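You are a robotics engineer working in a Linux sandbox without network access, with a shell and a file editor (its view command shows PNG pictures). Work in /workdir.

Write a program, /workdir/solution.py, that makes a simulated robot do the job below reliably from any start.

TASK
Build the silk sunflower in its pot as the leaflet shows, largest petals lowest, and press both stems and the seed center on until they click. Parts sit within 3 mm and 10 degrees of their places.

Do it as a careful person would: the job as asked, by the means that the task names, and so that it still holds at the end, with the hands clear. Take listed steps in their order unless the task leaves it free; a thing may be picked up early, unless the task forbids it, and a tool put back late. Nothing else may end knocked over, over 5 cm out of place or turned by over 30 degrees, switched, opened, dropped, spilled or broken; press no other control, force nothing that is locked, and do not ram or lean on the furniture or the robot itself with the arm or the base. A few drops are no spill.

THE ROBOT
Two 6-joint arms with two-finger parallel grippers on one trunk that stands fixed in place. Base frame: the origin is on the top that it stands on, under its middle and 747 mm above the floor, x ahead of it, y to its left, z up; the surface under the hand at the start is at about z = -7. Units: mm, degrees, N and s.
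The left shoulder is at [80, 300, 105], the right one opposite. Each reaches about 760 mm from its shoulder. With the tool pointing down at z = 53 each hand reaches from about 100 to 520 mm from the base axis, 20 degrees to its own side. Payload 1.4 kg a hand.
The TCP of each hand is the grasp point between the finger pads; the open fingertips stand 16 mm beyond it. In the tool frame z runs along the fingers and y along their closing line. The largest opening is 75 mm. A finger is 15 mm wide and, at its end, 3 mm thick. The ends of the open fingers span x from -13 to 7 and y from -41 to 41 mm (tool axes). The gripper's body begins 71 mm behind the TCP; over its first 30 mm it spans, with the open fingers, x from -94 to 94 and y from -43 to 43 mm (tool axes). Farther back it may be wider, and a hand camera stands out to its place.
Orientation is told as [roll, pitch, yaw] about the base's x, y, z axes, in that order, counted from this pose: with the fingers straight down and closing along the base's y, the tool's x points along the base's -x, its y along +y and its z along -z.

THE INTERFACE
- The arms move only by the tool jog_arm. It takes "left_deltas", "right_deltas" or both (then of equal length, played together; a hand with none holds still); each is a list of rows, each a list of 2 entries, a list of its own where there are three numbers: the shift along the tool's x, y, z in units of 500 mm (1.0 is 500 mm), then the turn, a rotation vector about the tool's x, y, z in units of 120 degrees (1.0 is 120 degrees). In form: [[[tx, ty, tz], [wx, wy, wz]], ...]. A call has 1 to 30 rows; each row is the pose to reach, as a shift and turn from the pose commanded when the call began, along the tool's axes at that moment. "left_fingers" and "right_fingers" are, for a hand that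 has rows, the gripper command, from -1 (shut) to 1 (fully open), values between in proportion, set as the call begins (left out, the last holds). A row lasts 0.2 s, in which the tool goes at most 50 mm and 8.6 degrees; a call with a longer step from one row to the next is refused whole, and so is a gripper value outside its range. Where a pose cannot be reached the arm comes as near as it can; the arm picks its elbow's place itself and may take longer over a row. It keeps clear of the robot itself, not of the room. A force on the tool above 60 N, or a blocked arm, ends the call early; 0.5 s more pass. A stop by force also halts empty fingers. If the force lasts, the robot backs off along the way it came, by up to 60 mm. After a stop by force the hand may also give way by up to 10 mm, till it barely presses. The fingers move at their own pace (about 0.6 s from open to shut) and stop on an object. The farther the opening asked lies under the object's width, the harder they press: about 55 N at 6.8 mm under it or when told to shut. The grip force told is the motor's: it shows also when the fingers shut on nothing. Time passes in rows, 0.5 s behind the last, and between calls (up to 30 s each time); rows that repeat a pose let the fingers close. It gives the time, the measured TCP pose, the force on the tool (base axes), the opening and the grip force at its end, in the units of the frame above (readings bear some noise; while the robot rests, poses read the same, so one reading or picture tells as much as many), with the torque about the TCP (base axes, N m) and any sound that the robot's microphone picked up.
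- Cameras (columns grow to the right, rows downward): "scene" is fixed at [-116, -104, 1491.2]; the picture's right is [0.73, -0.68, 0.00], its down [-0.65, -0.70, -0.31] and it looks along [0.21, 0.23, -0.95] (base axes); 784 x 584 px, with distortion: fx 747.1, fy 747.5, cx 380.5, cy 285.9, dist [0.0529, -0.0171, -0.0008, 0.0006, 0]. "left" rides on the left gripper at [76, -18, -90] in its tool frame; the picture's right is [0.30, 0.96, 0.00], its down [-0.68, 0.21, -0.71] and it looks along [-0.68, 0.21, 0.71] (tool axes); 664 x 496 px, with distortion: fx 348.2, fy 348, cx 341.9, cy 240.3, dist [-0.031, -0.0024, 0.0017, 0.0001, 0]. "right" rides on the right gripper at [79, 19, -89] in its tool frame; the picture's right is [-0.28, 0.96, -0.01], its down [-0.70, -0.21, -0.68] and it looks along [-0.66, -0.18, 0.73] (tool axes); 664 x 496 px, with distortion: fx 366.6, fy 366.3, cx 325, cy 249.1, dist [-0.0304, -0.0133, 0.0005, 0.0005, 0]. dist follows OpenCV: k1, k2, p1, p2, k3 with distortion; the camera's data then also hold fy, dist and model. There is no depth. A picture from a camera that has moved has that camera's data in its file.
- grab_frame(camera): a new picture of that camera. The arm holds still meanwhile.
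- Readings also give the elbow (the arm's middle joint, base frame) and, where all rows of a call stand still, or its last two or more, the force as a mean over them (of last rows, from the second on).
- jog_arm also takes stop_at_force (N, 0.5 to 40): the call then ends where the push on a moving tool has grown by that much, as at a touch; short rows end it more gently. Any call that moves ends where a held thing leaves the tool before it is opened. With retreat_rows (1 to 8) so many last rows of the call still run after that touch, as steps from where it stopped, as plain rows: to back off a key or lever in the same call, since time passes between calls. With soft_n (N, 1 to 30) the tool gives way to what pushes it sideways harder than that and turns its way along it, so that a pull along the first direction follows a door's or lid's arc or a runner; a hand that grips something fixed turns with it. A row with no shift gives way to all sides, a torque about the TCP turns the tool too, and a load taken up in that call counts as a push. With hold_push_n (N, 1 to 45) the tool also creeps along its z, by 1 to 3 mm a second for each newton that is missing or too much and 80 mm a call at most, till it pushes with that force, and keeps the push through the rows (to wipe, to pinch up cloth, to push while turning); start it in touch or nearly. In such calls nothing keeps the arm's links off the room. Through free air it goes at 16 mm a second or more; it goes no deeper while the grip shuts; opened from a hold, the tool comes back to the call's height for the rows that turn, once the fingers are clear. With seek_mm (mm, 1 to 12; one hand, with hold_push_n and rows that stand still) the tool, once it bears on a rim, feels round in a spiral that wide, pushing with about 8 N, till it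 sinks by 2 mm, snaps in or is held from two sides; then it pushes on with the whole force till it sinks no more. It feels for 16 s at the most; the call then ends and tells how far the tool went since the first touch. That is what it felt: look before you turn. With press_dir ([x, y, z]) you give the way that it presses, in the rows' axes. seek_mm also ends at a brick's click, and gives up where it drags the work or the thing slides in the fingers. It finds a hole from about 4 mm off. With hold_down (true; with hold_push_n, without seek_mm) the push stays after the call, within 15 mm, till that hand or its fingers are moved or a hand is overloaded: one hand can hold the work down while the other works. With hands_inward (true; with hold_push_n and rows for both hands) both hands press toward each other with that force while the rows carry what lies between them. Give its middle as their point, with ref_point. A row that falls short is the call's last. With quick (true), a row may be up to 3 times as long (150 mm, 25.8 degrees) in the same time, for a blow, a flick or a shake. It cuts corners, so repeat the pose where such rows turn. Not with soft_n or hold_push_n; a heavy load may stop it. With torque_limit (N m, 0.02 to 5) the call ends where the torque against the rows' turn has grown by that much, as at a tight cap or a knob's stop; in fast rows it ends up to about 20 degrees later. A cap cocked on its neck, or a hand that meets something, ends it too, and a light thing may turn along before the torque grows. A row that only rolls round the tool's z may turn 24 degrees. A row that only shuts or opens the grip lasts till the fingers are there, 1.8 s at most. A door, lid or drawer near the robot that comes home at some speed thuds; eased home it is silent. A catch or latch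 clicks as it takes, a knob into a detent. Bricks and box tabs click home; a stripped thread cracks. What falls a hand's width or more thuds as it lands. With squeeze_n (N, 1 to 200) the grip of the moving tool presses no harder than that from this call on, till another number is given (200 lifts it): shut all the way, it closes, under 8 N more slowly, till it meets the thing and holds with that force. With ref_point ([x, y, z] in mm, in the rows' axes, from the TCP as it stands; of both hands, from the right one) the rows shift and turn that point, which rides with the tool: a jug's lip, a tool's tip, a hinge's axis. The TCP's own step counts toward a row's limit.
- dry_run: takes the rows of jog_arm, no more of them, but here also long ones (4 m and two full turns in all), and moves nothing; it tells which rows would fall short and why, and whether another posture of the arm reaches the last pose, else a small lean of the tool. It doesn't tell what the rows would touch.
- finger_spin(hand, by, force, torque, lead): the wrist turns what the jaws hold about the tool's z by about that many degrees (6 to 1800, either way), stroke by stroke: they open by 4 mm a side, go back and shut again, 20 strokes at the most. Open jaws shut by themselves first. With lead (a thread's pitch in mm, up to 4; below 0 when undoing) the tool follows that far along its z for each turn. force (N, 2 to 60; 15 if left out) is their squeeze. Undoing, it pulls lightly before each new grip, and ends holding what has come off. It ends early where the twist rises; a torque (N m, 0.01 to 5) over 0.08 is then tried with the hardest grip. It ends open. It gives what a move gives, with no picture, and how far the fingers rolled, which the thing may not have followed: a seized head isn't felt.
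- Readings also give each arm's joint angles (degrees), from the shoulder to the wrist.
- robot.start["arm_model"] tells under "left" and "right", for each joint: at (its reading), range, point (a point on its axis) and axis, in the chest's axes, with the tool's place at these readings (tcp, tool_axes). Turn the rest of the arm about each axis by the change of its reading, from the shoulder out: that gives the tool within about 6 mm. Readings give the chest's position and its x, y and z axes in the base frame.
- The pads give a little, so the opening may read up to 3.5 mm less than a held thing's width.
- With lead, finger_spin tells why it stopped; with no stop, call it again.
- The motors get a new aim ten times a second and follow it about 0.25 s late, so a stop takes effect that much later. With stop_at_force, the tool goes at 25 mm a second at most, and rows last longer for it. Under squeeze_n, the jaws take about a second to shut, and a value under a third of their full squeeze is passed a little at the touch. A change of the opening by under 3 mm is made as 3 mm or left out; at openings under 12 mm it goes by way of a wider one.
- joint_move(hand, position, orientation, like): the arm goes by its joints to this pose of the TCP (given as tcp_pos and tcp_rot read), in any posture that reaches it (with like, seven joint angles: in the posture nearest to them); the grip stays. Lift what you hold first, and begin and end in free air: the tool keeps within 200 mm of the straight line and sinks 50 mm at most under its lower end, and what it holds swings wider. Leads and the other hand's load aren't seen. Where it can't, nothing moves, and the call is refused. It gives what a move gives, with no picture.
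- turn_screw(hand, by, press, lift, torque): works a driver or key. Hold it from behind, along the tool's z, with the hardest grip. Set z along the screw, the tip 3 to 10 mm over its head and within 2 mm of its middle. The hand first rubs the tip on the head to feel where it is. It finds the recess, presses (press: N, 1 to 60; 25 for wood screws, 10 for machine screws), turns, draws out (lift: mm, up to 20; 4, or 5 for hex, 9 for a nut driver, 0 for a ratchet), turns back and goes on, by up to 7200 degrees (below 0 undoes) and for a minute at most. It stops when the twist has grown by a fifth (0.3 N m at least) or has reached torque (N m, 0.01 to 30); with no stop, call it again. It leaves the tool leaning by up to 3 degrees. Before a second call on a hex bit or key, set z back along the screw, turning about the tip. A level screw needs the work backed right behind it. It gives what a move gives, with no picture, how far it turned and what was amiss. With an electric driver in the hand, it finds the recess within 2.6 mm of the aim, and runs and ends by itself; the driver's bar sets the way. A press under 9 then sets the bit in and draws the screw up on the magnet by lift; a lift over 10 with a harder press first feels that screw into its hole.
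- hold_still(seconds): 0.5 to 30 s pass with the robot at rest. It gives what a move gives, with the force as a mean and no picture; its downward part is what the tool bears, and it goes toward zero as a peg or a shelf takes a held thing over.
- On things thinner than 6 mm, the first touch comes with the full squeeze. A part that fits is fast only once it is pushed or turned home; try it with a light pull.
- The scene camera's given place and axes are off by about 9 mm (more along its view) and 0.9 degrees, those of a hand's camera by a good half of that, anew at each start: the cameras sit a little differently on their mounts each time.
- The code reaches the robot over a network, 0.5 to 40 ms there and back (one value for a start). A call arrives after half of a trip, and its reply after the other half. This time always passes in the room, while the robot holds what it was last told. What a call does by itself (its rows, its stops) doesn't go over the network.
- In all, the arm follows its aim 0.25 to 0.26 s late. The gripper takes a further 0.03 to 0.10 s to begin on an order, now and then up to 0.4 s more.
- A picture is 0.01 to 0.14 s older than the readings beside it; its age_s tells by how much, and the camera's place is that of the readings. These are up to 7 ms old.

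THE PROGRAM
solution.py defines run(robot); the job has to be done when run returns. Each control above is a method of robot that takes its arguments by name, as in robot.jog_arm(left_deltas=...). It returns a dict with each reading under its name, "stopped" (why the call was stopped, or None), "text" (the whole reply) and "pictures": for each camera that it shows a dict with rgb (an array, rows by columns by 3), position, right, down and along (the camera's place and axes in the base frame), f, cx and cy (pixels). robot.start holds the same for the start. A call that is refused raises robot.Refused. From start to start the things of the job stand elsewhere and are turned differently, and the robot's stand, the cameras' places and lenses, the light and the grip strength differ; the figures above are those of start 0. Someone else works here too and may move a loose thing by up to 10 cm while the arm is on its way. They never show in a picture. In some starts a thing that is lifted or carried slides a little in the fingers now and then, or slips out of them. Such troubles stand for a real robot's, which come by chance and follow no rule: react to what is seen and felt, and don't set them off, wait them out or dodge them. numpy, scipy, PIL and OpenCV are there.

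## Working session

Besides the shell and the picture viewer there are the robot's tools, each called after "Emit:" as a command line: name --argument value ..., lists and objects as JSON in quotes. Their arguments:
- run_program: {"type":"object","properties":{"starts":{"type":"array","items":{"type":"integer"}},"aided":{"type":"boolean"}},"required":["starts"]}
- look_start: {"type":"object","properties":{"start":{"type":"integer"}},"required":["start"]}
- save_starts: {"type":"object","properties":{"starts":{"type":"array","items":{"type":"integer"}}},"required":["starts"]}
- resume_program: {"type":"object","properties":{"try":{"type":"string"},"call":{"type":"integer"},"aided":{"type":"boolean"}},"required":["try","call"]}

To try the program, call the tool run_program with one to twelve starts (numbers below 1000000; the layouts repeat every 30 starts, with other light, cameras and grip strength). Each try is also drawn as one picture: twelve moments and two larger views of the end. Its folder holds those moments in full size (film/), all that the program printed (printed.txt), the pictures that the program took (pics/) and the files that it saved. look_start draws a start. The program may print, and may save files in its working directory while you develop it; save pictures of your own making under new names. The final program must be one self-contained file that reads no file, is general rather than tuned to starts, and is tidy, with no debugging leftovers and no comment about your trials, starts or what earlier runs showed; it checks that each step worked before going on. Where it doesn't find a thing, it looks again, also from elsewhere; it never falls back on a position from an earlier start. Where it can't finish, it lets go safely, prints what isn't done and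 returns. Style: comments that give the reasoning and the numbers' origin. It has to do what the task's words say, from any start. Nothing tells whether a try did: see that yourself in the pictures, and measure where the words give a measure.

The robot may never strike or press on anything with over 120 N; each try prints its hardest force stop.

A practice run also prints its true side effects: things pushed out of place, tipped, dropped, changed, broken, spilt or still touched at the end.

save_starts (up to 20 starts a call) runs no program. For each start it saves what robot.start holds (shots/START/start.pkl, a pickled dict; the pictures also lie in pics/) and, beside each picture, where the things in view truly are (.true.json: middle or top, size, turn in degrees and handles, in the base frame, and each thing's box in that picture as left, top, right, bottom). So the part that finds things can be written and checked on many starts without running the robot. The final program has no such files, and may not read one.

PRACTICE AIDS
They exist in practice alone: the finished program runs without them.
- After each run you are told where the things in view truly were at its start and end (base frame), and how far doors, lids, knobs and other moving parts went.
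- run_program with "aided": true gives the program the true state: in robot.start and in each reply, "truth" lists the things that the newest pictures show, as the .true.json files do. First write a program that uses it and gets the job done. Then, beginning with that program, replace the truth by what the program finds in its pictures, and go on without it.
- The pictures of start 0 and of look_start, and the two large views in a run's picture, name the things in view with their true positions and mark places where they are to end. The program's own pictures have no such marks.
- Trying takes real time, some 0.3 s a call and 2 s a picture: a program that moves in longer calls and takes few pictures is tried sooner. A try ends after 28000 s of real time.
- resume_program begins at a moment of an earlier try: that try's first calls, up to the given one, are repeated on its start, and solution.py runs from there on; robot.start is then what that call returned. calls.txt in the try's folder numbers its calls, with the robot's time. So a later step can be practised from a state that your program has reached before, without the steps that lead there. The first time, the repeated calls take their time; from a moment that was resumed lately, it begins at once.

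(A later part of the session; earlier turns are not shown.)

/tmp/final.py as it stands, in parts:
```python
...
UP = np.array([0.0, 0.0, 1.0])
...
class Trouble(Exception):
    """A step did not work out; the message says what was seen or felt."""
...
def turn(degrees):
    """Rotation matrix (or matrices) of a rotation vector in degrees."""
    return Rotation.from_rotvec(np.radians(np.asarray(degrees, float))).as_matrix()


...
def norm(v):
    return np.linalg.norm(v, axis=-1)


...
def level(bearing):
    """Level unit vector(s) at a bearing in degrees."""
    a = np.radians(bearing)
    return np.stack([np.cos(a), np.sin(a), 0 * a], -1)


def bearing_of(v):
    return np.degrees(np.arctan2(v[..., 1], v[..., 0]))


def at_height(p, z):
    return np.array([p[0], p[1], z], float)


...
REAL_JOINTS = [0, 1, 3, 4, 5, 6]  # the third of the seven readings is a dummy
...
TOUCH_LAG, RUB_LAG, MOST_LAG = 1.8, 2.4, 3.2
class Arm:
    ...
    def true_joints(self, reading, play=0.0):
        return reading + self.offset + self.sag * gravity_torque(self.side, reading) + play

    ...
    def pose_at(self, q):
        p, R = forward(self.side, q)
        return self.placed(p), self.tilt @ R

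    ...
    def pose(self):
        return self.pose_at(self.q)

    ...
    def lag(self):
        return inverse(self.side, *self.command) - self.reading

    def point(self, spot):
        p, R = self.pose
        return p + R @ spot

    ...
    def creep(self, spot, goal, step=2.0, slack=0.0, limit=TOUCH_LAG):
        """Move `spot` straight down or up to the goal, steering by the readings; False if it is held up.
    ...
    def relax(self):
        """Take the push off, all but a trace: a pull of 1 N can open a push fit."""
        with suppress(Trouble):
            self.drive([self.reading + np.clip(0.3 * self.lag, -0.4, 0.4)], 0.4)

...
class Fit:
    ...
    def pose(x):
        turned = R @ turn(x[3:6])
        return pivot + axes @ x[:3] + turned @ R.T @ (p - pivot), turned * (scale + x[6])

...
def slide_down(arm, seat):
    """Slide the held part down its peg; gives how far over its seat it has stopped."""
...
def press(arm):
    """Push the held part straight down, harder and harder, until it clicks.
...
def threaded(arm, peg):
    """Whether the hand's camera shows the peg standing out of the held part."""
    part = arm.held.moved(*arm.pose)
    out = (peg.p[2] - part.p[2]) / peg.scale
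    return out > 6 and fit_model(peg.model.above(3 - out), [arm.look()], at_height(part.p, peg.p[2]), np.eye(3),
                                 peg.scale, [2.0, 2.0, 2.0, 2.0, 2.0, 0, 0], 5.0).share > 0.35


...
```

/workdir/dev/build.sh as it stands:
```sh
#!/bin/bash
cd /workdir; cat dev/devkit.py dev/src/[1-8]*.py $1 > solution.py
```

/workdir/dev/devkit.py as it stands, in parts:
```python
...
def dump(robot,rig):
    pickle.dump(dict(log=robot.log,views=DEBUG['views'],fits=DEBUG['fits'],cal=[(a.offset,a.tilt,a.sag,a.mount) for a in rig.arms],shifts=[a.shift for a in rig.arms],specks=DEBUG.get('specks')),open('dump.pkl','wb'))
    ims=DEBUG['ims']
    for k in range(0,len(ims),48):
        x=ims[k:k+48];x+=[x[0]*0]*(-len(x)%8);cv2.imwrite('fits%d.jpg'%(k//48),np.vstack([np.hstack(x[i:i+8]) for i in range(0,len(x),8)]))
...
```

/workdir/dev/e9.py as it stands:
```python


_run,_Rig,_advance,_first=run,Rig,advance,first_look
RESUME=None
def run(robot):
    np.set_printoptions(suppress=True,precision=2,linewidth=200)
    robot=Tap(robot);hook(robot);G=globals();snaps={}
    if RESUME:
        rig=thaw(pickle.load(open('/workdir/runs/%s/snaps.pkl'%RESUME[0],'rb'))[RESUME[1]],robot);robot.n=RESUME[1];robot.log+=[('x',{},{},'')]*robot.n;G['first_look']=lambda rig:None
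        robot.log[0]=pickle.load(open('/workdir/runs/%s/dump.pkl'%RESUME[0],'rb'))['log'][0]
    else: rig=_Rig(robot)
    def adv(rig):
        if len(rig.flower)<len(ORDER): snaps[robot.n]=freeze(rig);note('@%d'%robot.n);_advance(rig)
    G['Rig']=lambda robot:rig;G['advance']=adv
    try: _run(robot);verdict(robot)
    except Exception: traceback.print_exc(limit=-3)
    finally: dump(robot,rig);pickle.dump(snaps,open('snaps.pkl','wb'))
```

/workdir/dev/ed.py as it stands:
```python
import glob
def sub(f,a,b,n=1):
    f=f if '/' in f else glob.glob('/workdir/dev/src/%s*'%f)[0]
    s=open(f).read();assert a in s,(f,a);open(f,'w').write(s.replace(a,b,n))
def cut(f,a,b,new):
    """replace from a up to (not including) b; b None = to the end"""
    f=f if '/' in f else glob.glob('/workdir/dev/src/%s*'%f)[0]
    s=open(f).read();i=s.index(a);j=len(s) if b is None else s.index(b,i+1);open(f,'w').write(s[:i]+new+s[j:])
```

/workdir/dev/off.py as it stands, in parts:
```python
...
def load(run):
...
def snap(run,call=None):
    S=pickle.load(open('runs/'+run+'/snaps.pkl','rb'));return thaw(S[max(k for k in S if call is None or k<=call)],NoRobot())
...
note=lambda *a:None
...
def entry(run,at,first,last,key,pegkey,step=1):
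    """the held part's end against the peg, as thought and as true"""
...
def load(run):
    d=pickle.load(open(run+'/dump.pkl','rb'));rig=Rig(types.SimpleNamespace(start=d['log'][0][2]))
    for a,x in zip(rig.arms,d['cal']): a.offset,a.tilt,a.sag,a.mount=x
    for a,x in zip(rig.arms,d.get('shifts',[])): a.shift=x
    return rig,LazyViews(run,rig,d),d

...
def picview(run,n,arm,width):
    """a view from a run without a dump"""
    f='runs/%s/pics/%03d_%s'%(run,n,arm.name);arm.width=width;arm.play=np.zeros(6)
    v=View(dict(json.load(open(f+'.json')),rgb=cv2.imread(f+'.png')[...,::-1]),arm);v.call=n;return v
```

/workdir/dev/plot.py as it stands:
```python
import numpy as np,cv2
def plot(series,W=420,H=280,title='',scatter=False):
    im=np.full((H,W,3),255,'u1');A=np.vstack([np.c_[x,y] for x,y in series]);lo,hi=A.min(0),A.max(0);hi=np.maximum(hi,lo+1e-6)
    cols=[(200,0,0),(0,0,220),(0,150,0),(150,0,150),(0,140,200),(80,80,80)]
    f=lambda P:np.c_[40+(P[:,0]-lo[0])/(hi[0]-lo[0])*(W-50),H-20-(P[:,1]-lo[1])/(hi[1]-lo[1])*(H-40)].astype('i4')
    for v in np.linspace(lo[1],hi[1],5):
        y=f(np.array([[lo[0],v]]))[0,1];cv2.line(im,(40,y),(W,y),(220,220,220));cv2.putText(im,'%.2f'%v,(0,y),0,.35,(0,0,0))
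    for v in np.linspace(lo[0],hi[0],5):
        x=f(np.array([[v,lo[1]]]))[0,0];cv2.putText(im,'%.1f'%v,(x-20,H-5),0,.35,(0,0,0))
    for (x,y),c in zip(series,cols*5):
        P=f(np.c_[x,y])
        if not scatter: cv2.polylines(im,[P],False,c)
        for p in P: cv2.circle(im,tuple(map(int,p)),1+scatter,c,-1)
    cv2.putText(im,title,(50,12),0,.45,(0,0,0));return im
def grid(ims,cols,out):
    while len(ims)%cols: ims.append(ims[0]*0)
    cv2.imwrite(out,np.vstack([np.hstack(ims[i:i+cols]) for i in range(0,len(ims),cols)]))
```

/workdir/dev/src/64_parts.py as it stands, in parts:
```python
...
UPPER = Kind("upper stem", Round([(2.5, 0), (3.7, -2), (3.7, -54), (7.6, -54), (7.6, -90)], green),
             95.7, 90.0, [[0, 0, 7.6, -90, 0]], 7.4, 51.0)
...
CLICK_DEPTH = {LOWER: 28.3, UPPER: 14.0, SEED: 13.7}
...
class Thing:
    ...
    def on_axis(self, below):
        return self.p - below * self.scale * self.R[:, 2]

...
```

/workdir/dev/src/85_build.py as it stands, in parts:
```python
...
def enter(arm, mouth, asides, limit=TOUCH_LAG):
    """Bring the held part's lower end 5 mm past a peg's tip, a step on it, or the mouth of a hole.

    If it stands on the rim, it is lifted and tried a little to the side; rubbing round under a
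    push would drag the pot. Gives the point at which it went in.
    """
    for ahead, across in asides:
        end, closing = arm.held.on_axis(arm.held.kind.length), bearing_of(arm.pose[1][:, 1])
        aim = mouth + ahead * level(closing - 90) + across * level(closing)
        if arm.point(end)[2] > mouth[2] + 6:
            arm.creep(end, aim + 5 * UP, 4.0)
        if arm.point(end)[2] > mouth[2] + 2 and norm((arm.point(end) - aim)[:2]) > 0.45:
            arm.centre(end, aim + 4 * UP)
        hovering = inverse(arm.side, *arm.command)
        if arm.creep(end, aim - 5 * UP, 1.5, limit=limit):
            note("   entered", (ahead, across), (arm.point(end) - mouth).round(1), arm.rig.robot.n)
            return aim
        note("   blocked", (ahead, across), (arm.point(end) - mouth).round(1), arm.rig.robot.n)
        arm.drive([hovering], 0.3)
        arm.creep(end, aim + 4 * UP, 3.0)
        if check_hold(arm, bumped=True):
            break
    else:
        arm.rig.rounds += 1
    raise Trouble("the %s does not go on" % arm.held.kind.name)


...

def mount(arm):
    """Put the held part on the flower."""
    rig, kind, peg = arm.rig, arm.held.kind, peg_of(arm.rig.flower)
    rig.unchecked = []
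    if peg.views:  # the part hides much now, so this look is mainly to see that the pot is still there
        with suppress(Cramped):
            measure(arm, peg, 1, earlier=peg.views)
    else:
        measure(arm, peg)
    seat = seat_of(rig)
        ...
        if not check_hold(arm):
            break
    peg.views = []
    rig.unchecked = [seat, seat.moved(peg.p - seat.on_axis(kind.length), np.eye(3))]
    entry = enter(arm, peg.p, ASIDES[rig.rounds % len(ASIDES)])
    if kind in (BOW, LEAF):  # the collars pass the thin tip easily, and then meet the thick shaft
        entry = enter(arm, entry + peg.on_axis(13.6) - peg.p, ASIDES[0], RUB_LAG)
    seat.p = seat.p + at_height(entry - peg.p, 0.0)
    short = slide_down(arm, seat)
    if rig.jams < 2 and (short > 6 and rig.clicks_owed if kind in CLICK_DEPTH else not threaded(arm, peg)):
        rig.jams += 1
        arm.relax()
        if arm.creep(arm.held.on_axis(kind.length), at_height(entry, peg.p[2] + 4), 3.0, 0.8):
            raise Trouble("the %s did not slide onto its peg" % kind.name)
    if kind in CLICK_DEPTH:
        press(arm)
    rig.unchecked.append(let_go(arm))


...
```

```bash
cd /workdir && cat > /tmp/b.py <<'E'
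from off import *
rig,V,d=load('runs/042_start93');a=rig.arms[0];r='041_start93'
for n in (545,581,583,585,619,642):
    v=picview(r,n,a,6.3);p,R=v.tool;print(n,p,'lean %.1f yaw %.1f'%(np.degrees(np.arccos(-R[2,2])),bearing_of(R[:,1])-90),v.steady)
q=np.array([74.8, 26.5, 0.0, 68.0, 41.1, 88.0, -1.4])[REAL_JOINTS];p,R=a.pose_at(a.true_joints(q));print(p,'lean %.1f'%np.degrees(np.arccos(-R[2,2])))
print('true end in tool',R.T@(np.array([205,-203,110])-p),'peg',R.T@(np.array([201,-193,110])-p))
print([ (x[0],) for x in d['cal']],d['shifts'])
print(sorted(os.listdir('runs/041_start93/pics'))[::2][:40])
print([(v['call'],v['arm']) for v in d['views']][:40])
E
PYTHONPATH=$PYTHONPATH:dev python3 /tmp/b.py; cat dev/src/60_calib.py; sed -n 1,200p dev/src/74_survey.py | grep -n "def first_look" 
```

```text
545 [ 444.19 -101.14  104.83] lean 38.9 yaw -49.6 True
581 [ 444.94 -101.39  118.96] lean 39.5 yaw -49.7 True
583 [ 167.57 -223.55  174.91] lean 45.1 yaw -77.8 True
585 [ 199.12 -185.24  224.75] lean 39.8 yaw -78.6 True
619 [ 199.42 -185.3   178.19] lean 38.9 yaw -78.8 True
642 [ 199.23 -178.53  178.36] lean 38.8 yaw -78.7 True
[ 201.43 -190.11  162.16] lean 40.1
true end in tool [23.35  1.34 48.5 ] peg [31.46 -0.67 41.71]
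[(array([-0.16, -0.07,  0.17,  3.5 , -1.73, -1.1 ]),), (array([ 0.08,  0.33, -0.06, -5.97, -0.02, -1.2 ]),)] [array([17.97,  2.74, -4.57]), array([-22.37,  -0.03,   0.91])]
['000_left.json', '000_right.json', '000_scene.json', '006_scene.json', '008_left.json', '010_left.json', '013_left.json', '015_left.json', '017_left.json', '020_left.json', '022_left.json', '025_left.json', '027_left.json', '030_left.json', '032_left.json', '035_left.json', '037_left.json', '040_left.json', '042_left.json', '044_left.json', '045_scene.json', '049_right.json', '051_right.json', '054_right.json', '056_right.json', '059_right.json', '061_right.json', '064_right.json', '066_right.json', '068_right.json', '071_right.json', '073_right.json', '075_right.json', '078_right.json', '080_right.json', '083_right.json', '085_right.json', '086_scene.json', '090_left.json', '094_right.json']
[(0, None), (5, None), (7, 'left'), (9, 'left'), (11, 'left'), (13, 'left'), (15, 'left'), (17, 'left'), (19, 'left'), (21, 'left'), (23, 'left'), (25, 'left'), (27, 'left'), (29, 'left'), (31, 'left'), (33, 'left'), (35, 'left'), (37, 'left'), (38, None), (41, 'right'), (43, 'right'), (45, 'right'), (47, 'right'), (49, 'right'), (51, 'right'), (53, 'right'), (55, 'right'), (57, 'right'), (59, 'right'), (61, 'right'), (63, 'right'), (65, 'right'), (67, 'right'), (69, 'right'), (71, 'right'), (72, None), (75, 'left'), (78, 'right'), (80, 'right'), (82, 'right')]
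# ---------------------------------------------------------------------------------------------
# Calibration. The readings are off by degrees, the fits are a millimetre wide. So each start
# begins with pictures from many postures; the joint offsets and the cameras' mounts are those
# that make the same specks (leaflet, parts, room) line up in all of them.
# ---------------------------------------------------------------------------------------------
# Spreads of the unknowns: joint offsets, mount shift (mm), mount turn, foot tilt (degrees), sag,
# and how far (mm) the fingertips lie from their reading in the starting posture.
SPREAD = np.array([0.7, 0.5, 0.5, 2.2, 1.2, 2.7] + [5.0] * 3 + [0.4] * 3 + [0.25] * 2 + [0.008, 0.02, 0.04] + [1.5] * 3)
WOBBLE = 0.04  # degrees that a joint is off in one picture alone; now and then it is far more


def speck_tracks(views):
    """Specks seen in three or more views: view numbers, speck numbers, pinhole coordinates."""
    sift = cv2.SIFT_create(1100, contrastThreshold=0.02)
    found = []
    for view in views:
        keys, looks = sift.detectAndCompute(cv2.cvtColor(view.rgb, cv2.COLOR_RGB2GRAY), None)
        if looks is None:
            keys, looks = [], np.ones((0, 128), np.float32)
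        pixels = np.array([key.pt for key in keys]).reshape(-1, 2) - 0.25  # SIFT's doubling shifts them
        found.append((view.flat(pixels), np.sqrt(looks / np.maximum(looks.sum(1, keepdims=True), 1))))
    parent = {}

    def root(node):
        while parent.setdefault(node, node) != node:
            node = parent[node]
        return node

    for i, (xy_i, looks_i) in enumerate(found):
        for j, (xy_j, looks_j) in enumerate(found[:i]):
            if min(len(xy_i), len(xy_j)) < 20:
                continue
            apart = np.sqrt(np.maximum(2 - 2 * looks_i @ looks_j.T, 0))
            best, two = apart.argmin(1), np.partition(apart, 1, axis=1)
            good = (two[:, 0] < 0.75 * two[:, 1]) & (apart.argmin(0)[best] == np.arange(len(best)))
            good &= norm(xy_i - xy_j[best]) > 0.01  # specks on the fingers ride along
            good = np.flatnonzero(good)
            if len(good) < 16:
                continue
            _, agree = cv2.findEssentialMat(xy_i[good], xy_j[best[good]], np.eye(3), cv2.USAC_ACCURATE,
                                            0.999, 0.8 / views[i].focal[0])
            if agree is not None and agree.sum() >= 14:
                for k in good[agree[:, 0] > 0]:
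                    parent[root((i, k))] = root((j, best[k]))
    tracks = {}
    for node in parent:
        tracks.setdefault(root(node), []).append(node)
    tracks = [t for t in tracks.values() if len({i for i, _ in t}) == len(t) >= 3]
    if len(tracks) < 100:
        raise Trouble("too few specks to calibrate the arms")
    return (np.array([i for t in tracks for i, _ in t]), np.repeat(np.arange(len(tracks)), list(map(len, tracks))),
            np.array([found[i][0][k] for t in tracks for i, k in t]))


def cross_matrix(v):
    return np.cross(np.eye(3), v[..., None, :])


def calibrate(arms, views):
    """Bundle adjustment. Sets the arms' offsets and mounts; gives the well-seen specks' places."""
    which, speck, seen = speck_tracks(views)
    size, count = len(SPREAD), speck[-1] + 1
    owner = np.array([arms.index(view.arm) for view in views])
    readings, plays = np.array([v.reading for v in views]), np.array([v.play for v in views])
    focal = np.array([view.focal[0] for view in views])[which, None]
    columns = np.c_[size * owner[which, None] + np.arange(size), size * len(arms) + 6 * which[:, None] + np.arange(6)]

    def cameras(x, wobble):
        places, axes = np.zeros((len(views), 3)), np.zeros((len(views), 3, 3))
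        for k, (arm, part) in enumerate(zip(arms, x)):
            arm.offset, arm.tilt = part[:6].copy(), turn(FOOT_TILT + [*part[12:14], 0])
            arm.sag = SAG + [0, *part[14:17], 0, 0]
            arm.anchor(part[17:])
            arm.mount = arm.told_mount[0] + part[6:9], turn(part[9:12]) @ arm.told_mount[1]
            mine = owner == k
            p, R = arm.pose_at(arm.true_joints(readings[mine], plays[mine] + wobble[mine]))
            places[mine], axes[mine] = p + R @ arm.mount[0], R @ arm.mount[1]
        return places, axes

    def by_speck(values):
        return np.add.reduceat(values, np.searchsorted(speck, np.arange(count)))

    x, wobble = np.zeros((len(arms), size)), np.zeros((len(views), 6))
    places, axes = cameras(x, wobble)
    # First guess: the depth along a speck's first ray at which its other rays pass nearest.
    rays = unit(np.einsum("nij,nj->ni", axes[which], np.c_[seen, np.ones(len(seen))]))
    first = np.searchsorted(speck, np.arange(count))
    tries = places[which[first], None] + np.geomspace(150, 5000, 40)[:, None] * rays[first, None]
    misses = by_speck(norm(unit(tries[speck] - places[which, None]) - rays[:, None]))
    points = tries[np.arange(count), misses.argmin(1)]

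    for step in range(32):
        moves = []
        for nudge in 1e-3 * np.eye(size + 6):
            nudged = cameras(x + nudge[:size], wobble + nudge[size:])
            moves.append(np.c_[nudged[0] - places, np.radians(turn_of(nudged[1] @ axes.transpose(0, 2, 1)))] / 1e-3)
        moves = np.stack(moves, -1)
        sight = points[speck] - places[which]
        c = np.einsum("nji,nj->ni", axes[which], sight)
        depth = np.maximum(c[:, 2:], 30)
        error = (c[:, :2] / depth - seen) * focal
        # Wrong matches lose their say as the tolerance shrinks from 25 px to the specks' own noise.
        weight = 1 / np.sqrt(1 + (norm(error) / max(0.5, 25 * 0.82 ** step)) ** 2) / 0.6
        lens = np.concatenate([np.tile(np.eye(2), (len(c), 1, 1)), -(c[:, :2] / depth)[..., None]], 2)
        d_point = (weight[:, None] * focal / depth)[..., None] * lens @ axes[which].transpose(0, 2, 1)
        d_own = np.concatenate([-d_point, d_point @ cross_matrix(sight)], 2) @ moves[which]
        d_arms = np.zeros((len(c), 2, x.size + wobble.size))
        np.put_along_axis(d_arms, columns[:, None], d_own, 2)
        misfit = (error * weight[:, None])[..., None]
        damping = (3 / norm(points - places.mean(0)))[:, None, None] ** 2 * np.eye(3)
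        inverse_point = np.linalg.inv(by_speck(d_point.transpose(0, 2, 1) @ d_point) + damping)
        mixed, pull = by_speck(d_point.transpose(0, 2, 1) @ d_arms), by_speck(d_point.transpose(0, 2, 1) @ misfit)
        # The specks' places are eliminated first (Schur complement), which leaves a small system.
        prior = np.r_[np.tile(SPREAD, len(arms)) ** -2.0, 1 / (WOBBLE ** 2 + wobble.ravel() ** 2 / 4)]
        flat, shared = d_arms.reshape(-1, len(prior)), (inverse_point @ mixed).reshape(-1, len(prior))
        normal = flat.T @ flat + np.diag(prior) - shared.T @ mixed.reshape(shared.shape)
        slope = flat.T @ misfit.ravel() + prior * np.r_[x.ravel(), wobble.ravel()] - shared.T @ pull.ravel()
        change = -np.linalg.solve(normal, slope)
        points -= (inverse_point @ (pull + mixed @ change[:, None]))[..., 0]
        x += change[:x.size].reshape(x.shape)
        wobble += change[x.size:].reshape(wobble.shape)
        places, axes = cameras(x, wobble)

    for view in views:
        view.relocate()
    good = norm(error) < 1.5
    if min(good[owner[which] == k].sum() for k in range(len(arms))) < 300:
        raise Trouble("the pictures do not agree well enough to calibrate the arms")
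    spread = np.sqrt(np.trace(inverse_point, axis1=1, axis2=2))
    DEBUG.update(x=x, cov=np.linalg.inv(normal), err=norm(error), which=which, wobble=wobble)
    return points[(by_speck(good.astype(int)) >= 3) & (spread < 5)]


58:def first_look(rig):
```

```bash
cd /workdir && cat > /tmp/c.py <<'E'
import glob,re,numpy as np,collections
D=collections.defaultdict(list);N=collections.Counter()
for f in sorted(glob.glob('runs/03[4-9]*/notes.txt')+glob.glob('runs/04*/notes.txt')):
    kind=None;last=None
    for l in open(f):
        m=re.match(r'(.*) (left|right) score',l)
        if m: kind=m[1]
        m=re.match(r'   (entered|blocked) \((.*)\) \[(.*)\]',l)
        if m:
            v=np.array(m[3].split(),float);D[kind,m[1]].append(np.hypot(*v[:2]))
        m=re.match(r'   down \[(.*?)\]',l)
        if m:
            v=np.array(m[1].split(),float);D[kind,'down'].append(np.hypot(*v[:2]))
        if 'not clicked' in l or 'did not slide' in l: N[l.strip()]+=1
    N['runs']+=1
for k in sorted(D): v=np.sort(D[k]);print(k,len(v),'med %.1f'%np.median(v),v[-5:].round(1))
print(N)
E
python3 /tmp/c.py
```

```text
Traceback (most recent call last):
  File "/tmp/c.py", line 16, in <module>
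    for k in sorted(D): v=np.sort(D[k]);print(k,len(v),'med %.1f'%np.median(v),v[-5:].round(1))
             ~~~~~~^^^
TypeError: '<' not supported between instances of 'NoneType' and 'str'
```

```bash
cd /workdir && sed -i "s/kind=None;/kind='';/" /tmp/c.py && python3 /tmp/c.py
```

```text
('', 'down') 2 med 0.2 [0.2 0.2]
('', 'entered') 1 med 0.6 [0.6]
('bow', 'blocked') 14 med 1.7 [2.3 3.1 3.5 3.9 4.2]
('bow', 'down') 43 med 0.8 [2.7 3.2 4.1 4.4 4.5]
('bow', 'entered') 81 med 0.6 [1.5 1.6 1.7 2.9 3. ]
('calyx', 'blocked') 3 med 2.6 [1.4 2.6 2.8]
('calyx', 'down') 39 med 0.6 [1.2 1.3 1.3 1.4 1.9]
('calyx', 'entered') 39 med 0.6 [1.3 1.5 1.6 1.8 2.1]
('large petal ring', 'blocked') 12 med 2.4 [4.1 4.3 4.6 4.6 5.8]
('large petal ring', 'down') 39 med 1.7 [2.3 2.4 2.4 2.6 2.8]
('large petal ring', 'entered') 39 med 0.4 [0.9 1.  1.  1.4 4. ]
('leaf', 'blocked') 1 med 2.2 [2.2]
('leaf', 'down') 83 med 0.8 [2.7 3.1 3.2 3.3 3.4]
('leaf', 'entered') 160 med 0.5 [1.3 1.3 1.3 1.6 1.7]
('lower stem', 'blocked') 7 med 1.7 [1.6 1.7 1.8 2.4 5.4]
('lower stem', 'down') 41 med 0.7 [1.4 1.6 1.7 2.2 3.7]
('lower stem', 'entered') 42 med 0.5 [0.9 1.  1.9 2.4 3.5]
('middle petal ring', 'blocked') 4 med 1.8 [0.7 1.3 2.3 2.8]
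('middle petal ring', 'down') 41 med 2.2 [3.4 3.4 3.6 3.7 4. ]
('middle petal ring', 'entered') 38 med 0.4 [0.8 0.9 0.9 0.9 1.6]
('seed center', 'down') 37 med 1.4 [1.8 2.1 2.1 2.1 2.2]
('seed center', 'entered') 37 med 0.5 [1.  1.  1.1 1.1 1.2]
('small petal ring', 'blocked') 9 med 1.4 [1.4 1.6 1.7 1.8 3. ]
('small petal ring', 'down') 39 med 2.8 [3.6 3.6 3.7 4.1 4.2]
('small petal ring', 'entered') 38 med 0.6 [2.3 2.3 2.6 2.7 2.7]
('upper stem', 'blocked') 4 med 0.9 [0.1 0.3 1.6 2.1]
('upper stem', 'down') 40 med 0.9 [1.7 1.7 1.7 1.9 2.1]
('upper stem', 'entered') 41 med 0.4 [0.9 1.  1.  1.3 2.5]
Counter({'runs': 45, 'Trouble: the large petal ring did not slide onto its peg 1025': 1, 'The seed center has not clicked.': 1})
```

```bash
cd /workdir && ls -d runs/0[2-4]* | wc -l; grep -l "slipped out\|thud" runs/0[12]*/printed.txt runs/03*/printed.txt runs/041*/printed.txt 2>/dev/null | while read f; do echo $f $(grep -c "e10\|INJECT\|inject" $(dirname $f)/solution.py) $(grep "slipped out\|thud\|left the" $f | cut -c1-90 | head -3 | tr '\n' ' '); done; cat dev/e10.py | head -30
```

```text
113
runs/021_start2/printed.txt 0 [707] ['stopped in row 4 (left hand): the held thing left the tool; the commanded pose Trouble: the left arm fell short (stopped in row 4 (left hand): the held thing left the to The large petal ring slipped out of the fingers.
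runs/025_start2/printed.txt 0 [581] ['heard: thud', 'stopped in row 4 (left hand): the held thing left the tool; the Trouble: the left arm fell short (stopped in row 4 (left hand): the held thing left the to The calyx has slipped out of the fingers.
runs/028_start20/printed.txt 0 [318] ['stopped in row 7 (left hand): the held thing left the tool; the commanded pose Trouble: the left arm fell short (stopped in row 7 (left hand): the held thing left the to The leaf has slipped out of the fingers.
runs/030_start1/printed.txt 0 [207] ['stopped in row 6 (right hand): the held thing left the tool; the commanded pose Trouble: the right arm fell short (stopped in row 6 (right hand): the held thing left the The bow has slipped out of the fingers.
runs/030_start2/printed.txt 0 [829] ['stopped in row 1 (left hand): the held thing left the tool; the commanded pose The middle petal ring has slipped out of the fingers.
runs/030_start20/printed.txt 0 [581] ['stopped in row 20 (left hand): the held thing left the tool; the commanded pose Trouble: the left arm fell short (stopped in row 20 (left hand): the held thing left the t The calyx has slipped out of the fingers.
runs/031_start29/printed.txt 0 [760] ['stopped in row 30 (left hand): the held thing left the tool; the commanded pose Trouble: the left arm fell short (stopped in row 30 (left hand): the held thing left the t The calyx has slipped out of the fingers.
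runs/031_start36/printed.txt 0 [1245] ['stopped in row 5 (right hand): the held thing left the tool; the commanded pos Trouble: the right arm fell short (stopped in row 5 (right hand): the held thing left the The upper stem has slipped out of the fingers.
runs/031_start56/printed.txt 0 [641] ['stopped in row 5 (left hand): the held thing left the tool; the commanded pose Trouble: the left arm fell short (stopped in row 5 (left hand): the held thing left the to The calyx has slipped out of the fingers.
# test of the recovery code: the test harness opens the fingers just after a part was lifted
_pick=pick;DROPPED=set()
def pick(grip):
    arm,thing,kind=grip.arm,grip.thing,grip.thing.kind
    r=np.random.default_rng([int(abs(arm.rig.arms[0].home.sum())*1000),len(arm.rig.flower)])
    if kind in DROPPED or r.random()>(.15 if kind in STEMS else .4): return _pick(grip)
    DROPPED.add(kind);take(grip,lift_for(kind));arm.rig.loose.remove(thing);arm.source,arm.tries=thing,0
    h=r.uniform(15,28) if kind in STEMS else r.uniform(20,60)
    with suppress(Trouble): arm.line(arm.pose[0]+h*UP)
    arm.fingers(arm.width+6);arm.fingers(0.0);print('TEST DROP %s from %.0f at %d'%(kind.name,h,arm.rig.robot.n))
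    raise Trouble('test')
```

```bash
cd /workdir && cat > /tmp/e.py <<'E'
from ed import *
sub('85','''        if arm.creep(end, aim - 5 * UP, 1.5, limit=limit):
''','''        # A part also sinks if it slides off a peg's tip, but then it ends up 11 mm or more from the axis.
        if arm.creep(end, aim - 5 * UP, 1.5, limit=limit) and norm((arm.point(end) - mouth)[:2]) < 5.7:
''')
sub('85','''def mount(arm):
''','''def lift_off(arm, clear, reason):
    """Take the held part off its peg for another go; after two of these it is left where it is."""
    if arm.rig.jams < 2:
        arm.rig.jams += 1
        arm.relax()
        if arm.creep(arm.held.on_axis(arm.held.kind.length), clear, 3.0, 0.8):
            raise Trouble("the %s %s" % (arm.held.kind.name, reason))


def mount(arm):
''')
sub('85','''    short = slide_down(arm, seat)
    if rig.jams < 2 and (short > 6 and rig.clicks_owed if kind in CLICK_DEPTH else not threaded(arm, peg)):
        rig.jams += 1
        arm.relax()
        if arm.creep(arm.held.on_axis(kind.length), at_height(entry, peg.p[2] + 4), 3.0, 0.8):
            raise Trouble("the %s did not slide onto its peg" % kind.name)
    if kind in CLICK_DEPTH:
        press(arm)
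''','''    clear, clicks = at_height(entry, peg.p[2] + 4), rig.clicks
    short = slide_down(arm, seat)
    if short > 6 and rig.clicks_owed if kind in CLICK_DEPTH else not threaded(arm, peg):
        lift_off(arm, clear, "did not slide onto its peg")
    if kind in CLICK_DEPTH:
        press(arm)
    if kind is UPPER and rig.clicks_owed and rig.clicks == clicks:  # if it stands beside its peg, it would fall
        lift_off(arm, clear, "has not clicked")
''')
E
PYTHONPATH=$PYTHONPATH:dev python3 /tmp/e.py
cat > dev/e11.py <<'E'
# test of the recovery code: the mouth is misplaced on purpose
_enter=enter;ERR=[11.5,4.5]
def enter(arm,mouth,asides,limit=TOUCH_LAG):
    e=ERR.pop(0) if ERR and arm.held.kind is UPPER else 0
    return _enter(arm,mouth+e*level(bearing_of(arm.pose[1][:,1])-90),asides,limit)
ORDER=ORDER[:6]
E
sed "s/^RESUME=None/RESUME=('042_start93',557)/" dev/e9.py > /tmp/e9r.py; cat dev/e11.py /tmp/e9r.py > /tmp/x.py; dev/build.sh /tmp/x.py
```

```text
(no output)
```

Emit:
resume_program --try "042_start93" --call 557 --aided true

```text
start 93: the program ran to its end; ended at 851 s after 71 calls; force stops 0; side effects: none; picture: runs/044_start93/film.png
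truly, at the start (base frame, mm): weighted cream planter middle [201.0, -193.0, 26.0], turned -14.0 degrees; red bow collar middle [415.0, -194.0, 1.0], turned 114.0 degrees; silk leaf middle [401.0, -2.0, 1.0], turned -120.0 degrees; silk leaf middle [171.0, -494.0, 1.0], turned 30.0 degrees; green calyx middle [266.0, -63.0, -3.0], turned -80.0 degrees; large petal ring middle [288.0, 146.0, -2.0], turned -63.0 degrees; middle petal ring middle [473.0, 438.0, -1.0], turned 175.0 degrees; small petal ring middle [158.0, 452.0, -2.0], turned -148.0 degrees; long lower stem middle [382.0, -102.0, 46.0], turned 100.0 degrees; thick upper stem middle [447.0, -104.0, 43.0], turned 40.0 degrees; brown seed center middle [308.0, -209.0, 3.0], turned 56.0 degrees; stem block middle [415.0, -103.0, 10.0], turned -92.0 degrees; leaflet middle [616.0, -186.0, 129.0], turned -85.0 degrees
truly, at the end (base frame, mm): weighted cream planter middle [203.0, -193.0, 26.0], turned -17.0 degrees; red bow collar middle [198.0, -178.0, 72.0], turned -160.0 degrees; silk leaf middle [170.0, -215.0, 86.0], turned -146.0 degrees; silk leaf middle [239.0, -177.0, 99.0], turned 24.0 degrees; green calyx middle [266.0, -63.0, -3.0], turned -80.0 degrees; large petal ring middle [288.0, 146.0, -2.0], turned -63.0 degrees; middle petal ring middle [473.0, 438.0, -1.0], turned 175.0 degrees; small petal ring middle [158.0, 452.0, -2.0], turned -148.0 degrees; long lower stem middle [203.0, -193.0, 78.0], turned 80.0 degrees; thick upper stem middle [155.0, -379.0, 1.0], turned -177.0 degrees; brown seed center middle [319.0, 24.0, 3.0], turned 87.0 degrees
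Giving up: the upper stem has fallen over.
Not done: the upper stem is not on.
TRUE BOW 47/16/0 LEA 61/40/3/14 LEA 74/39/8/-176 CAL -30/144/0 LAR -29/349/0 MID -28/686/0 SMA -29/647/0 LOW 53/0/0 UPP -26/192/90 SEE -23/246/0 cpu 2 mem 135
```

```bash
cd /workdir && cat runs/044_start93/notes.txt | cut -c1-150; cat > /tmp/b.py <<'E'
from off import *
entry('044_start93',557,561,620,'upper','lower')
E
PYTHONPATH=$PYTHONPATH:dev python3 /tmp/b.py
```

```text
@557
      fit#0 [559] shares [0.51] moved [-0.95 -1.69 -1.19] turn [-1.9 -2.   0. ] scale 0.990
      fit#1 [559] shares [0.92] moved [-0.21 -1.31 -0.69] turn [-0.  -0.1  0. ] scale 0.990
      fit#2 [561] shares [0.51 0.49] moved [0.87 3.56 1.98] turn [-1.  -2.4  0. ] scale 0.990
      fit#3 [561] shares [0.9  0.95] moved [0.06 0.05 0.08] turn [ 0.   0.1 -0. ] scale 0.990
      fit#4 [563] shares [0.94] moved [0.02 0.01 0.01] turn [-0.  0. -0.] scale 0.990
      fit#5 [563] shares [0.94] moved [-1.1   1.74 -0.89] turn [-1.4 -1.7 -0. ] scale 0.988
   entered (0, 0) [-0.  -1.1 -4.5] 582
   down [ 0.  -1.1 -0.6] [ 2.1 -6.7  2.6] clicks 1 590
   press 4.0 [-0.9  2.3  2.7]
   press 7.0 [ 0.3 -1.1  8.4]
   press 10.0 [0.  2.8 8.2]
   press 13.0 [ 0.5 -0.5 13.3]
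   press 16.0 [-0.5  4.9 12.1]
   press 19.0 [ 0.1  2.1 18.3]
   press 24.0 [ 0.   0.4 18.5]
   press 29.0 [-0.1 -0.8 18.1]
   press 34.0 [-0.7  2.6 17.6]
   press 39.0 [-0.3  0.3 18.1]
   press 44.0 [-1.   3.8 16. ]
   press 49.0 [-0.6  4.  16.3]
   press 54.0 [-0.1 -2.8 21.6]
@618
      fit#6 [620] shares [0.12] moved [-12.85  -5.4   11.66] turn [0.1 0.1 0. ] scale 0.990
      fit#7 [622] shares [0.13] moved [-6.4  -5.98  8.22] turn [ 0.1 -0.5  0. ] scale 0.990
      fit#8 [624] shares [0.02] moved [-1.68 -0.91 -0.01] turn [ 0. -0.  0.] scale 0.990
      fit#9 [626] shares [0.12] moved [-11.15  -4.48  20.73] turn [-0.2 -0.7  0. ] scale 0.990
@626
Giving up: the upper stem has fallen over.
Not done: the upper stem is not on.
562 [-3.7 -2.3 49.8] lag [nan nan nan] F [-2  5 -5] true [ -4  -1 141] tilt 1 peg [ 203 -193]
564 [-1.9 -1.8 49.2] lag [nan nan nan] F [-2  3 -1] true [ -2  -1 141] tilt 1 peg [ 203 -193]
565 [ 0.1 -2.5 46.8] lag [nan nan nan] F [-1  5 -1] true [  0  -1 139] tilt 1 peg [ 203 -193]
566 [ 1.3 -4.3 43.4] lag [nan nan nan] F [-1 -1  1] true [  1  -3 135] tilt 1 peg [ 203 -193]
567 [ 2.1 -7.  40.1] lag [nan nan nan] F [ 0 -4  3] true [  2  -6 131] tilt 1 peg [ 203 -193]
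568 [ 4.3 -8.4 37.6] lag [nan nan nan] F [ 1 -4  4] true [  4  -7 129] tilt 1 peg [ 203 -193]
569 [ 4.6 -9.5 31. ] lag [nan nan nan] F [ 0 -1  2] true [  4  -8 123] tilt 1 peg [ 203 -193]
570 [ 4.8 -9.8 23.3] lag [nan nan nan] F [ 1 -2  2] true [  4  -9 115] tilt 1 peg [ 203 -193]
571 [  5.1 -10.   12.5] lag [nan nan nan] F [ 1 -5  4] true [  4 -10 103] tilt 1 peg [ 203 -193]
572 [ 5.3 -9.8  3.3] lag [nan nan nan] F [ 2 -8  3] true [  5 -10  94] tilt 2 peg [ 203 -193]
573 [ 4.6 -9.5  2.7] lag [nan nan nan] F [ 1 -5  2] true [  4 -10  93] tilt 2 peg [ 203 -193]
574 [ 4.4 -9.2  2.9] lag [nan nan nan] F [1 0 0] true [ 4 -9 94] tilt 2 peg [ 203 -193]
575 [ 3.7 -9.9  6.7] lag [nan nan nan] F [-2  8 -4] true [  4 -10  98] tilt 1 peg [ 203 -193]
576 [ 3.5 -9.9  6.6] lag [nan nan nan] F [ 0  2 -2] true [  4 -10  98] tilt 1 peg [ 203 -193]
577 [ 3.5 -9.9  6.6] lag [nan nan nan] F [-1  3 -2] true [  4 -10  98] tilt 1 peg [ 203 -193]
578 [  3.6 -10.    6.7] lag [nan nan nan] F [ 1  1 -1] true [  4 -10  98] tilt 1 peg [ 203 -193]
579 [  3.8 -10.7   6.9] lag [nan nan nan] F [ 2 -4  3] true [  3 -10  98] tilt 1 peg [ 203 -193]
580 [  3.7 -11.5   4.6] lag [nan nan nan] F [ 1 -3  2] true [  3 -11  96] tilt 1 peg [ 203 -193]
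581 [  3.4 -10.6  -0.5] lag [nan nan nan] F [ 2 -5  2] true [  3 -11  90] tilt 2 peg [ 203 -193]
582 [  3.7 -11.3  -4.3] lag [nan nan nan] F [  2 -10   5] true [  3 -12  86] tilt 2 peg [ 203 -193]
583 [  3.6 -11.1  -7.7] lag [  9.9 -32.4  50.7] F [ 0  2 -2] true [  3 -11  83] tilt 2 peg [ 203 -193]
584 [  3.6 -11.2  -7.4] lag [  9.1 -30.7  49.8] F [ 0 -2  0] true [  3 -11  83] tilt 2 peg [ 203 -193]
585 [  3.6 -11.2  -8. ] lag [  8.4 -29.3  49.2] F [ 2 -6  4] true [  3 -11  83] tilt 2 peg [ 203 -193]
586 [  3.6 -11.2  -8.2] lag [  7.8 -28.2  48.7] F [ 2 -7  4] true [  3 -11  83] tilt 2 peg [ 203 -193]
587 [  3.7 -11.5 -11.6] lag [  6.7 -26.5  48.2] F [ 2 -7  4] true [  3 -11  79] tilt 2 peg [ 203 -193]
588 [  3.7 -11.2 -13.1] lag [  6.  -25.2  47.7] F [ 1 -6  2] true [  3 -11  78] tilt 2 peg [ 203 -193]
589 [  3.7 -11.2 -13.1] lag [  5.5 -24.2  47.2] F [ 2 -6  3] true [  3 -11  78] tilt 2 peg [ 203 -193]
590 [  3.7 -11.3 -14.3] lag [  5.1 -23.6  47. ] F [ 2 -7  3] true [  3 -11  77] tilt 2 peg [ 203 -193]
591 [  3.6 -10.9 -15.7] lag [  1.  -11.1  43.5] F [-1  2  3] true [  3 -12  77] tilt 2 peg [ 203 -193]
592 [  2.9 -11.  -16.6] lag [-0.9 -5.2 43.1] F [ 0 -1  8] true [  3 -12  77] tilt 2 peg [ 203 -193]
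593 [  2.  -10.7 -17.6] lag [-2.1 -0.6 43.4] F [0 3 8] true [  3 -12  77] tilt 2 peg [ 203 -193]
594 [  1.2  -9.5 -18.5] lag [-3.1  3.6 43.6] F [ 0  0 13] true [  3 -12  77] tilt 2 peg [ 203 -193]
595 [ -0.   -8.7 -20. ] lag [-4.3  7.9 43.9] F [ 0  5 12] true [  4 -12  77] tilt 2 peg [ 203 -193]
596 [ -0.9  -7.5 -21.8] lag [-5.2 11.8 44.1] F [ 0  2 18] true [  4 -12  77] tilt 2 peg [ 203 -193]
597 [ -1.   -7.  -22.8] lag [-5.1 11.6 44.2] F [ 0  0 18] true [  4 -12  77] tilt 2 peg [ 203 -193]
598 [ -1.   -7.2 -22.6] lag [-5.2 12.  44. ] F [ 0  0 18] true [  4 -12  77] tilt 2 peg [ 203 -193]
599 [ -0.7  -8.4 -20.9] lag [-5.2 12.3 44. ] F [-1  4 17] true [  4 -12  77] tilt 2 peg [ 203 -193]
600 [ -1.2  -7.7 -22.1] lag [-5.4 12.4 43.5] F [ 0 -1 18] true [  4 -12  77] tilt 3 peg [ 203 -193]
601 [ -1.1  -8.5 -20.9] lag [-5.2 12.3 43.7] F [ 1  2 17] true [  4 -12  77] tilt 3 peg [ 203 -193]
602 [ -1.2  -8.2 -21.6] lag [-5.7 10.5 39.9] F [-1  3 18] true [  4 -13  76] tilt 3 peg [ 203 -193]
603 [ -1.1  -8.8 -21. ] lag [-5.5 10.4 40. ] F [ 0  2 17] true [  4 -13  76] tilt 3 peg [ 203 -193]
604 [ -1.   -7.9 -23.1] lag [-5.5  8.3 36.9] F [ 0  0 18] true [  4 -13  76] tilt 3 peg [ 203 -193]
605 [ -0.9  -7.9 -22.8] lag [-5.8  9.1 36.4] F [ 0  1 17] true [  4 -13  76] tilt 3 peg [ 203 -193]
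606 [ -0.9  -8.9 -21.3] lag [-6.2  8.6 32.8] F [-1  4 16] true [  4 -13  76] tilt 3 peg [ 203 -193]
607 [ -0.8  -9.1 -21. ] lag [-5.8  7.9 33. ] F [-1  5 16] true [  4 -13  76] tilt 4 peg [ 203 -193]
608 [ -0.4  -9.2 -21.3] lag [-6.   7.4 29.6] F [-1  4 16] true [  4 -14  76] tilt 4 peg [ 203 -193]
609 [ -0.1  -9.5 -21.2] lag [-5.5  6.7 29.9] F [ 0  3 17] true [  4 -14  76] tilt 4 peg [ 203 -193]
610 [  0.3  -8.5 -23.3] lag [-5.3  5.4 27.4] F [ 0 -3 22] true [  4 -14  76] tilt 5 peg [ 203 -193]
611 [  3.3 -13.2 -16.1] lag [-4.3 -9.1 21. ] F [ 1 -2  4] true [  4 -14  76] tilt 5 peg [ 203 -193]
612 [  3.3 -13.1 -15.9] lag [ -4.2 -10.   21.8] F [0 1 2] true [  4 -14  76] tilt 5 peg [ 203 -193]
613 [  3.3 -13.  -15.9] lag [ -3.9 -11.1  22.8] F [0 1 1] true [  4 -14  76] tilt 5 peg [ 203 -193]
614 [  3.3 -13.  -15.8] lag [ -3.6 -12.3  23.7] F [0 2 0] true [  4 -14  76] tilt 5 peg [ 203 -193]
615 [  3.3 -12.9 -15.6] lag [ -3.3 -13.6  24.7] F [ 0  1 -1] true [  4 -14  76] tilt 5 peg [ 203 -193]
616 [  3.3 -13.  -15.1] lag [ -3.6 -12.6  21.5] F [-1  0  1] true [  3 -14  77] tilt 5 peg [ 203 -193]
617 [  3.3 -12.9 -15.1] lag [ -3.6 -12.6  21.5] F [0 1 0] true [ -44 -186  -77] tilt 90 peg [ 203 -193]
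618 [  3.2 -15.7  30.2] lag [nan nan nan] F [-2  9 -6] true [ -48 -186  -77] tilt 90 peg [ 203 -193]
619 [-17.4 -27.8  22.9] lag [nan nan nan] F [ 0 -4  3] true [ -48 -186  -77] tilt 90 peg [ 203 -193]
```

```bash
cd /workdir && cat >> dev/off.py <<'E'

def lags(run,at,first,last,snaprun=None):
    """lags from a snapshot on"""
    rig=snap(snaprun or run,at);d=pickle.load(open('runs/'+run+'/dump.pkl','rb'))
    for k,(name,kw,rep,tag) in enumerate(d['log']):
        if k<=at or k>last or name!='jog_arm': continue
        rig.note(rep)
        for a in rig.arms:
            if a.name+'_deltas' in kw:
                p0,R0=a.command;rows=kw[a.name+'_deltas'];t,w=rows[-1];a.command=p0+R0@np.array(t)*500,R0@turn(np.array(w)*120)
                if k>=first: print(k,len(rows),a.pose[0].round(1),'dcmd',(a.command[0]-p0).round(1),'lag',a.lag.round(1),'F',a.force.round().astype(int),(rep['stopped'] or '')[:60])
E
cat > /tmp/b.py <<'E'
from off import *
lags('044_start93',557,578,618)
E
PYTHONPATH=$PYTHONPATH:dev python3 /tmp/b.py
```

```text
578 1 [ 203.9 -197.6  185.2] dcmd [ 0.1 -0.1 -1.6] lag [ 0.  -0.3  0.3 -0.3  0.   0.2] F [ 1  1 -1] 
579 1 [ 204.1 -198.2  185.4] dcmd [ 0.  -0.1 -1.6] lag [ 0.  -0.4  0.7 -0.5  0.1  0.2] F [ 2 -4  3] 
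580 1 [ 204.  -199.   183.1] dcmd [-0.1  0.4 -1.6] lag [ 0.  -0.6  0.8 -0.3  0.   0.1] F [ 1 -3  2] 
581 1 [ 203.9 -198.5  178.1] dcmd [-0.   1.  -1.6] lag [-0.  -0.9  0.8 -0.3  0.   0.1] F [ 2 -5  2] 
582 1 [ 204.1 -199.2  174.3] dcmd [ 0.1  0.4 -1.6] lag [ 0.1 -1.   0.4  0.3 -0.   0.1] F [  2 -10   5] 
583 1 [ 204.1 -199.1  170.9] dcmd [-0.1  0.3 -2.7] lag [ 0.1 -1.1  0.4  0.3  0.1  0.1] F [ 0  2 -2] 
584 1 [ 204.1 -199.1  171.2] dcmd [-0.1  0.2 -0.9] lag [ 0.1 -1.2  0.7  0.1  0.   0.1] F [ 0 -2  0] 
585 1 [ 204.1 -199.1  170.6] dcmd [-0.   0.3 -0.9] lag [ 0.1 -1.2  0.8  0.1  0.   0.1] F [ 2 -6  4] 
586 1 [ 204.1 -199.   170.3] dcmd [-0.1  0.3 -0.9] lag [-0.  -1.2  0.9  0.1 -0.   0. ] F [ 2 -7  4] 
587 1 [ 204.2 -199.2  167. ] dcmd [-0.1  0.2 -2.1] lag [ 0.1 -1.1  0.4  0.6 -0.1  0. ] F [ 2 -7  4] 
588 1 [ 204.1 -198.9  165.5] dcmd [-0.1  0.4 -1.6] lag [ 0.  -1.1  0.4  0.7 -0.1  0. ] F [ 1 -6  2] 
589 1 [ 204.1 -198.9  165.5] dcmd [-0.1  0.3 -0.9] lag [ 0.  -1.2  0.8  0.4 -0.1  0. ] F [ 2 -6  3] 
590 1 [ 204.1 -199.   164.3] dcmd [-0.1  0.3 -0.9] lag [-0.  -1.2  0.7  0.6 -0.1  0. ] F [ 2 -7  3] 
591 5 [ 204.1 -198.9  162.9] dcmd [ -2.    6.3 -31.6] lag [-0.   1.2  1.4  2.6  0.  -0. ] F [-1  2  3] 
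592 5 [ 203.6 -199.1  162. ] dcmd [ -3.    9.  -19.3] lag [ 0.   2.2  2.4  4.4  0.  -0. ] F [ 0 -1  8] 
593 5 [ 202.8 -199.   161.1] dcmd [ -2.9   9.5 -17.4] lag [-0.1  3.5  2.8  6.6 -0.1 -0.1] F [0 3 8] 
594 5 [ 202.2 -198.1  160.2] dcmd [ -3.8  10.4 -16.4] lag [ 0.   4.6  3.6  8.3 -0.1 -0.1] F [ 0  0 13] 
595 5 [ 201.2 -197.7  158.7] dcmd [ -3.1  11.5 -15. ] lag [-0.1  5.4  4.7  9.9 -0.2 -0.1] F [ 0  5 12] 
596 5 [ 200.6 -197.   156.9] dcmd [ -3.8  11.  -14.2] lag [ 0.   6.4  5.6 11.5 -0.2 -0.2] F [ 0  2 18] 
597 5 [ 200.5 -196.6  156. ] dcmd [-0.1 -0.3 -0.6] lag [ 0.   6.8  4.9 11.8 -0.3 -0.1] F [ 0  0 18] 
598 6 [ 200.5 -196.8  156.2] dcmd [-0.1  0.2 -0.7] lag [ 0.1  6.7  5.3 11.7 -0.3 -0.1] F [ 0  0 18] 
599 5 [ 200.7 -197.7  157.8] dcmd [ 0.6 -0.1  0.2] lag [-0.   6.7  5.4 11.7 -0.3 -0.1] F [-1  4 17] 
600 8 [ 200.3 -197.4  156.6] dcmd [-0.2 -0.6  1. ] lag [-0.1  6.4  5.7 11.2 -0.3 -0.1] F [ 0 -1 18] 
601 5 [ 200.4 -198.1  157.9] dcmd [-0.3 -0.8 -0.3] lag [ 0.   6.7  5.3 11.6 -0.2 -0.1] F [ 1  2 17] 
602 12 [ 200.3 -198.1  157.2] dcmd [-0.2 -0.4  0.7] lag [ 0.   6.5  5.5 11.3 -0.4 -0.1] F [-1  3 18] 
603 5 [ 200.4 -198.5  157.8] dcmd [ 0.3 -0.5 -0.2] lag [ 0.1  6.7  5.2 11.6 -0.2 -0.1] F [ 0  2 17] 
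604 14 [ 200.5 -197.9  155.7] dcmd [ 0.7 -0.   0.3] lag [ 0.   6.8  4.6 11.9 -0.4 -0.1] F [ 0  0 18] 
605 5 [ 200.6 -197.8  155.9] dcmd [ 0.1  0.5 -1.4] lag [-0.   6.7  5.2 11.5 -0.3 -0.2] F [ 0  1 17] 
606 18 [ 200.5 -199.   157.4] dcmd [-0.4 -0.1  0.1] lag [-0.1  6.2  6.3 10.8 -0.5 -0.1] F [-1  4 16] 
607 5 [ 200.6 -199.2  157.8] dcmd [-0.4 -1.9  1.4] lag [ 0.1  6.5  5.6 11.1 -0.4 -0.1] F [-1  5 16] 
608 20 [ 201.  -199.8  157.5] dcmd [ 0.7 -0.4  0.4] lag [ 0.1  6.   6.3 10.5 -0.5  0. ] F [-1  4 16] 
609 5 [ 201.3 -200.   157.6] dcmd [ 1.5 -1.5  0.2] lag [-0.1  6.7  5.2 11.2 -0.5 -0.1] F [ 0  3 17] 
610 24 [ 201.6 -199.4  155.5] dcmd [-0.4 -0.3  0.1] lag [-0.1  6.6  4.9 11.2 -0.7 -0.2] F [ 0 -3 22] 
611 12 [ 203.8 -202.7  162.6] dcmd [ 13.6 -55.2  89.4] lag [-0.   0.8  0.9  1.4 -0.8  0.1] F [ 1 -2  4] 
612 1 [ 203.8 -202.6  162.9] dcmd [0.2 1.6 2.9] lag [-0.1  0.6  0.6  1.9 -0.8  0. ] F [0 1 2] 
613 1 [ 203.8 -202.6  162.8] dcmd [0.2 1.5 2.9] lag [-0.1  0.5  0.2  2.5 -0.8 -0. ] F [0 1 1] 
614 1 [ 203.8 -202.5  162.9] dcmd [0.2 1.4 2.9] lag [-0.1  0.3 -0.3  3.1 -0.8 -0.1] F [0 2 0] 
615 1 [ 203.8 -202.4  163.1] dcmd [0.2 1.4 2.9] lag [-0.2  0.3 -0.8  3.8 -0.9 -0.1] F [ 0  1 -1] 
616 5 [ 203.8 -202.5  163.6] dcmd [ 3.  -9.9  4. ] lag [-0.   0.1 -0.   0.4 -0.2 -0. ] F [-1  0  1] 
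617 7 [ 203.8 -202.5  163.6] dcmd [0. 0. 0.] lag [-0.1  0.1  0.   0.4 -0.2 -0. ] F [0 1 0] 
618 7 [ 203.5 -204.5  208.9] dcmd [ 0.8  0.1 40.6] lag [-0.1 -0.4  1.6 -0.2 -0.   0. ] F [-2  9 -6] 
```

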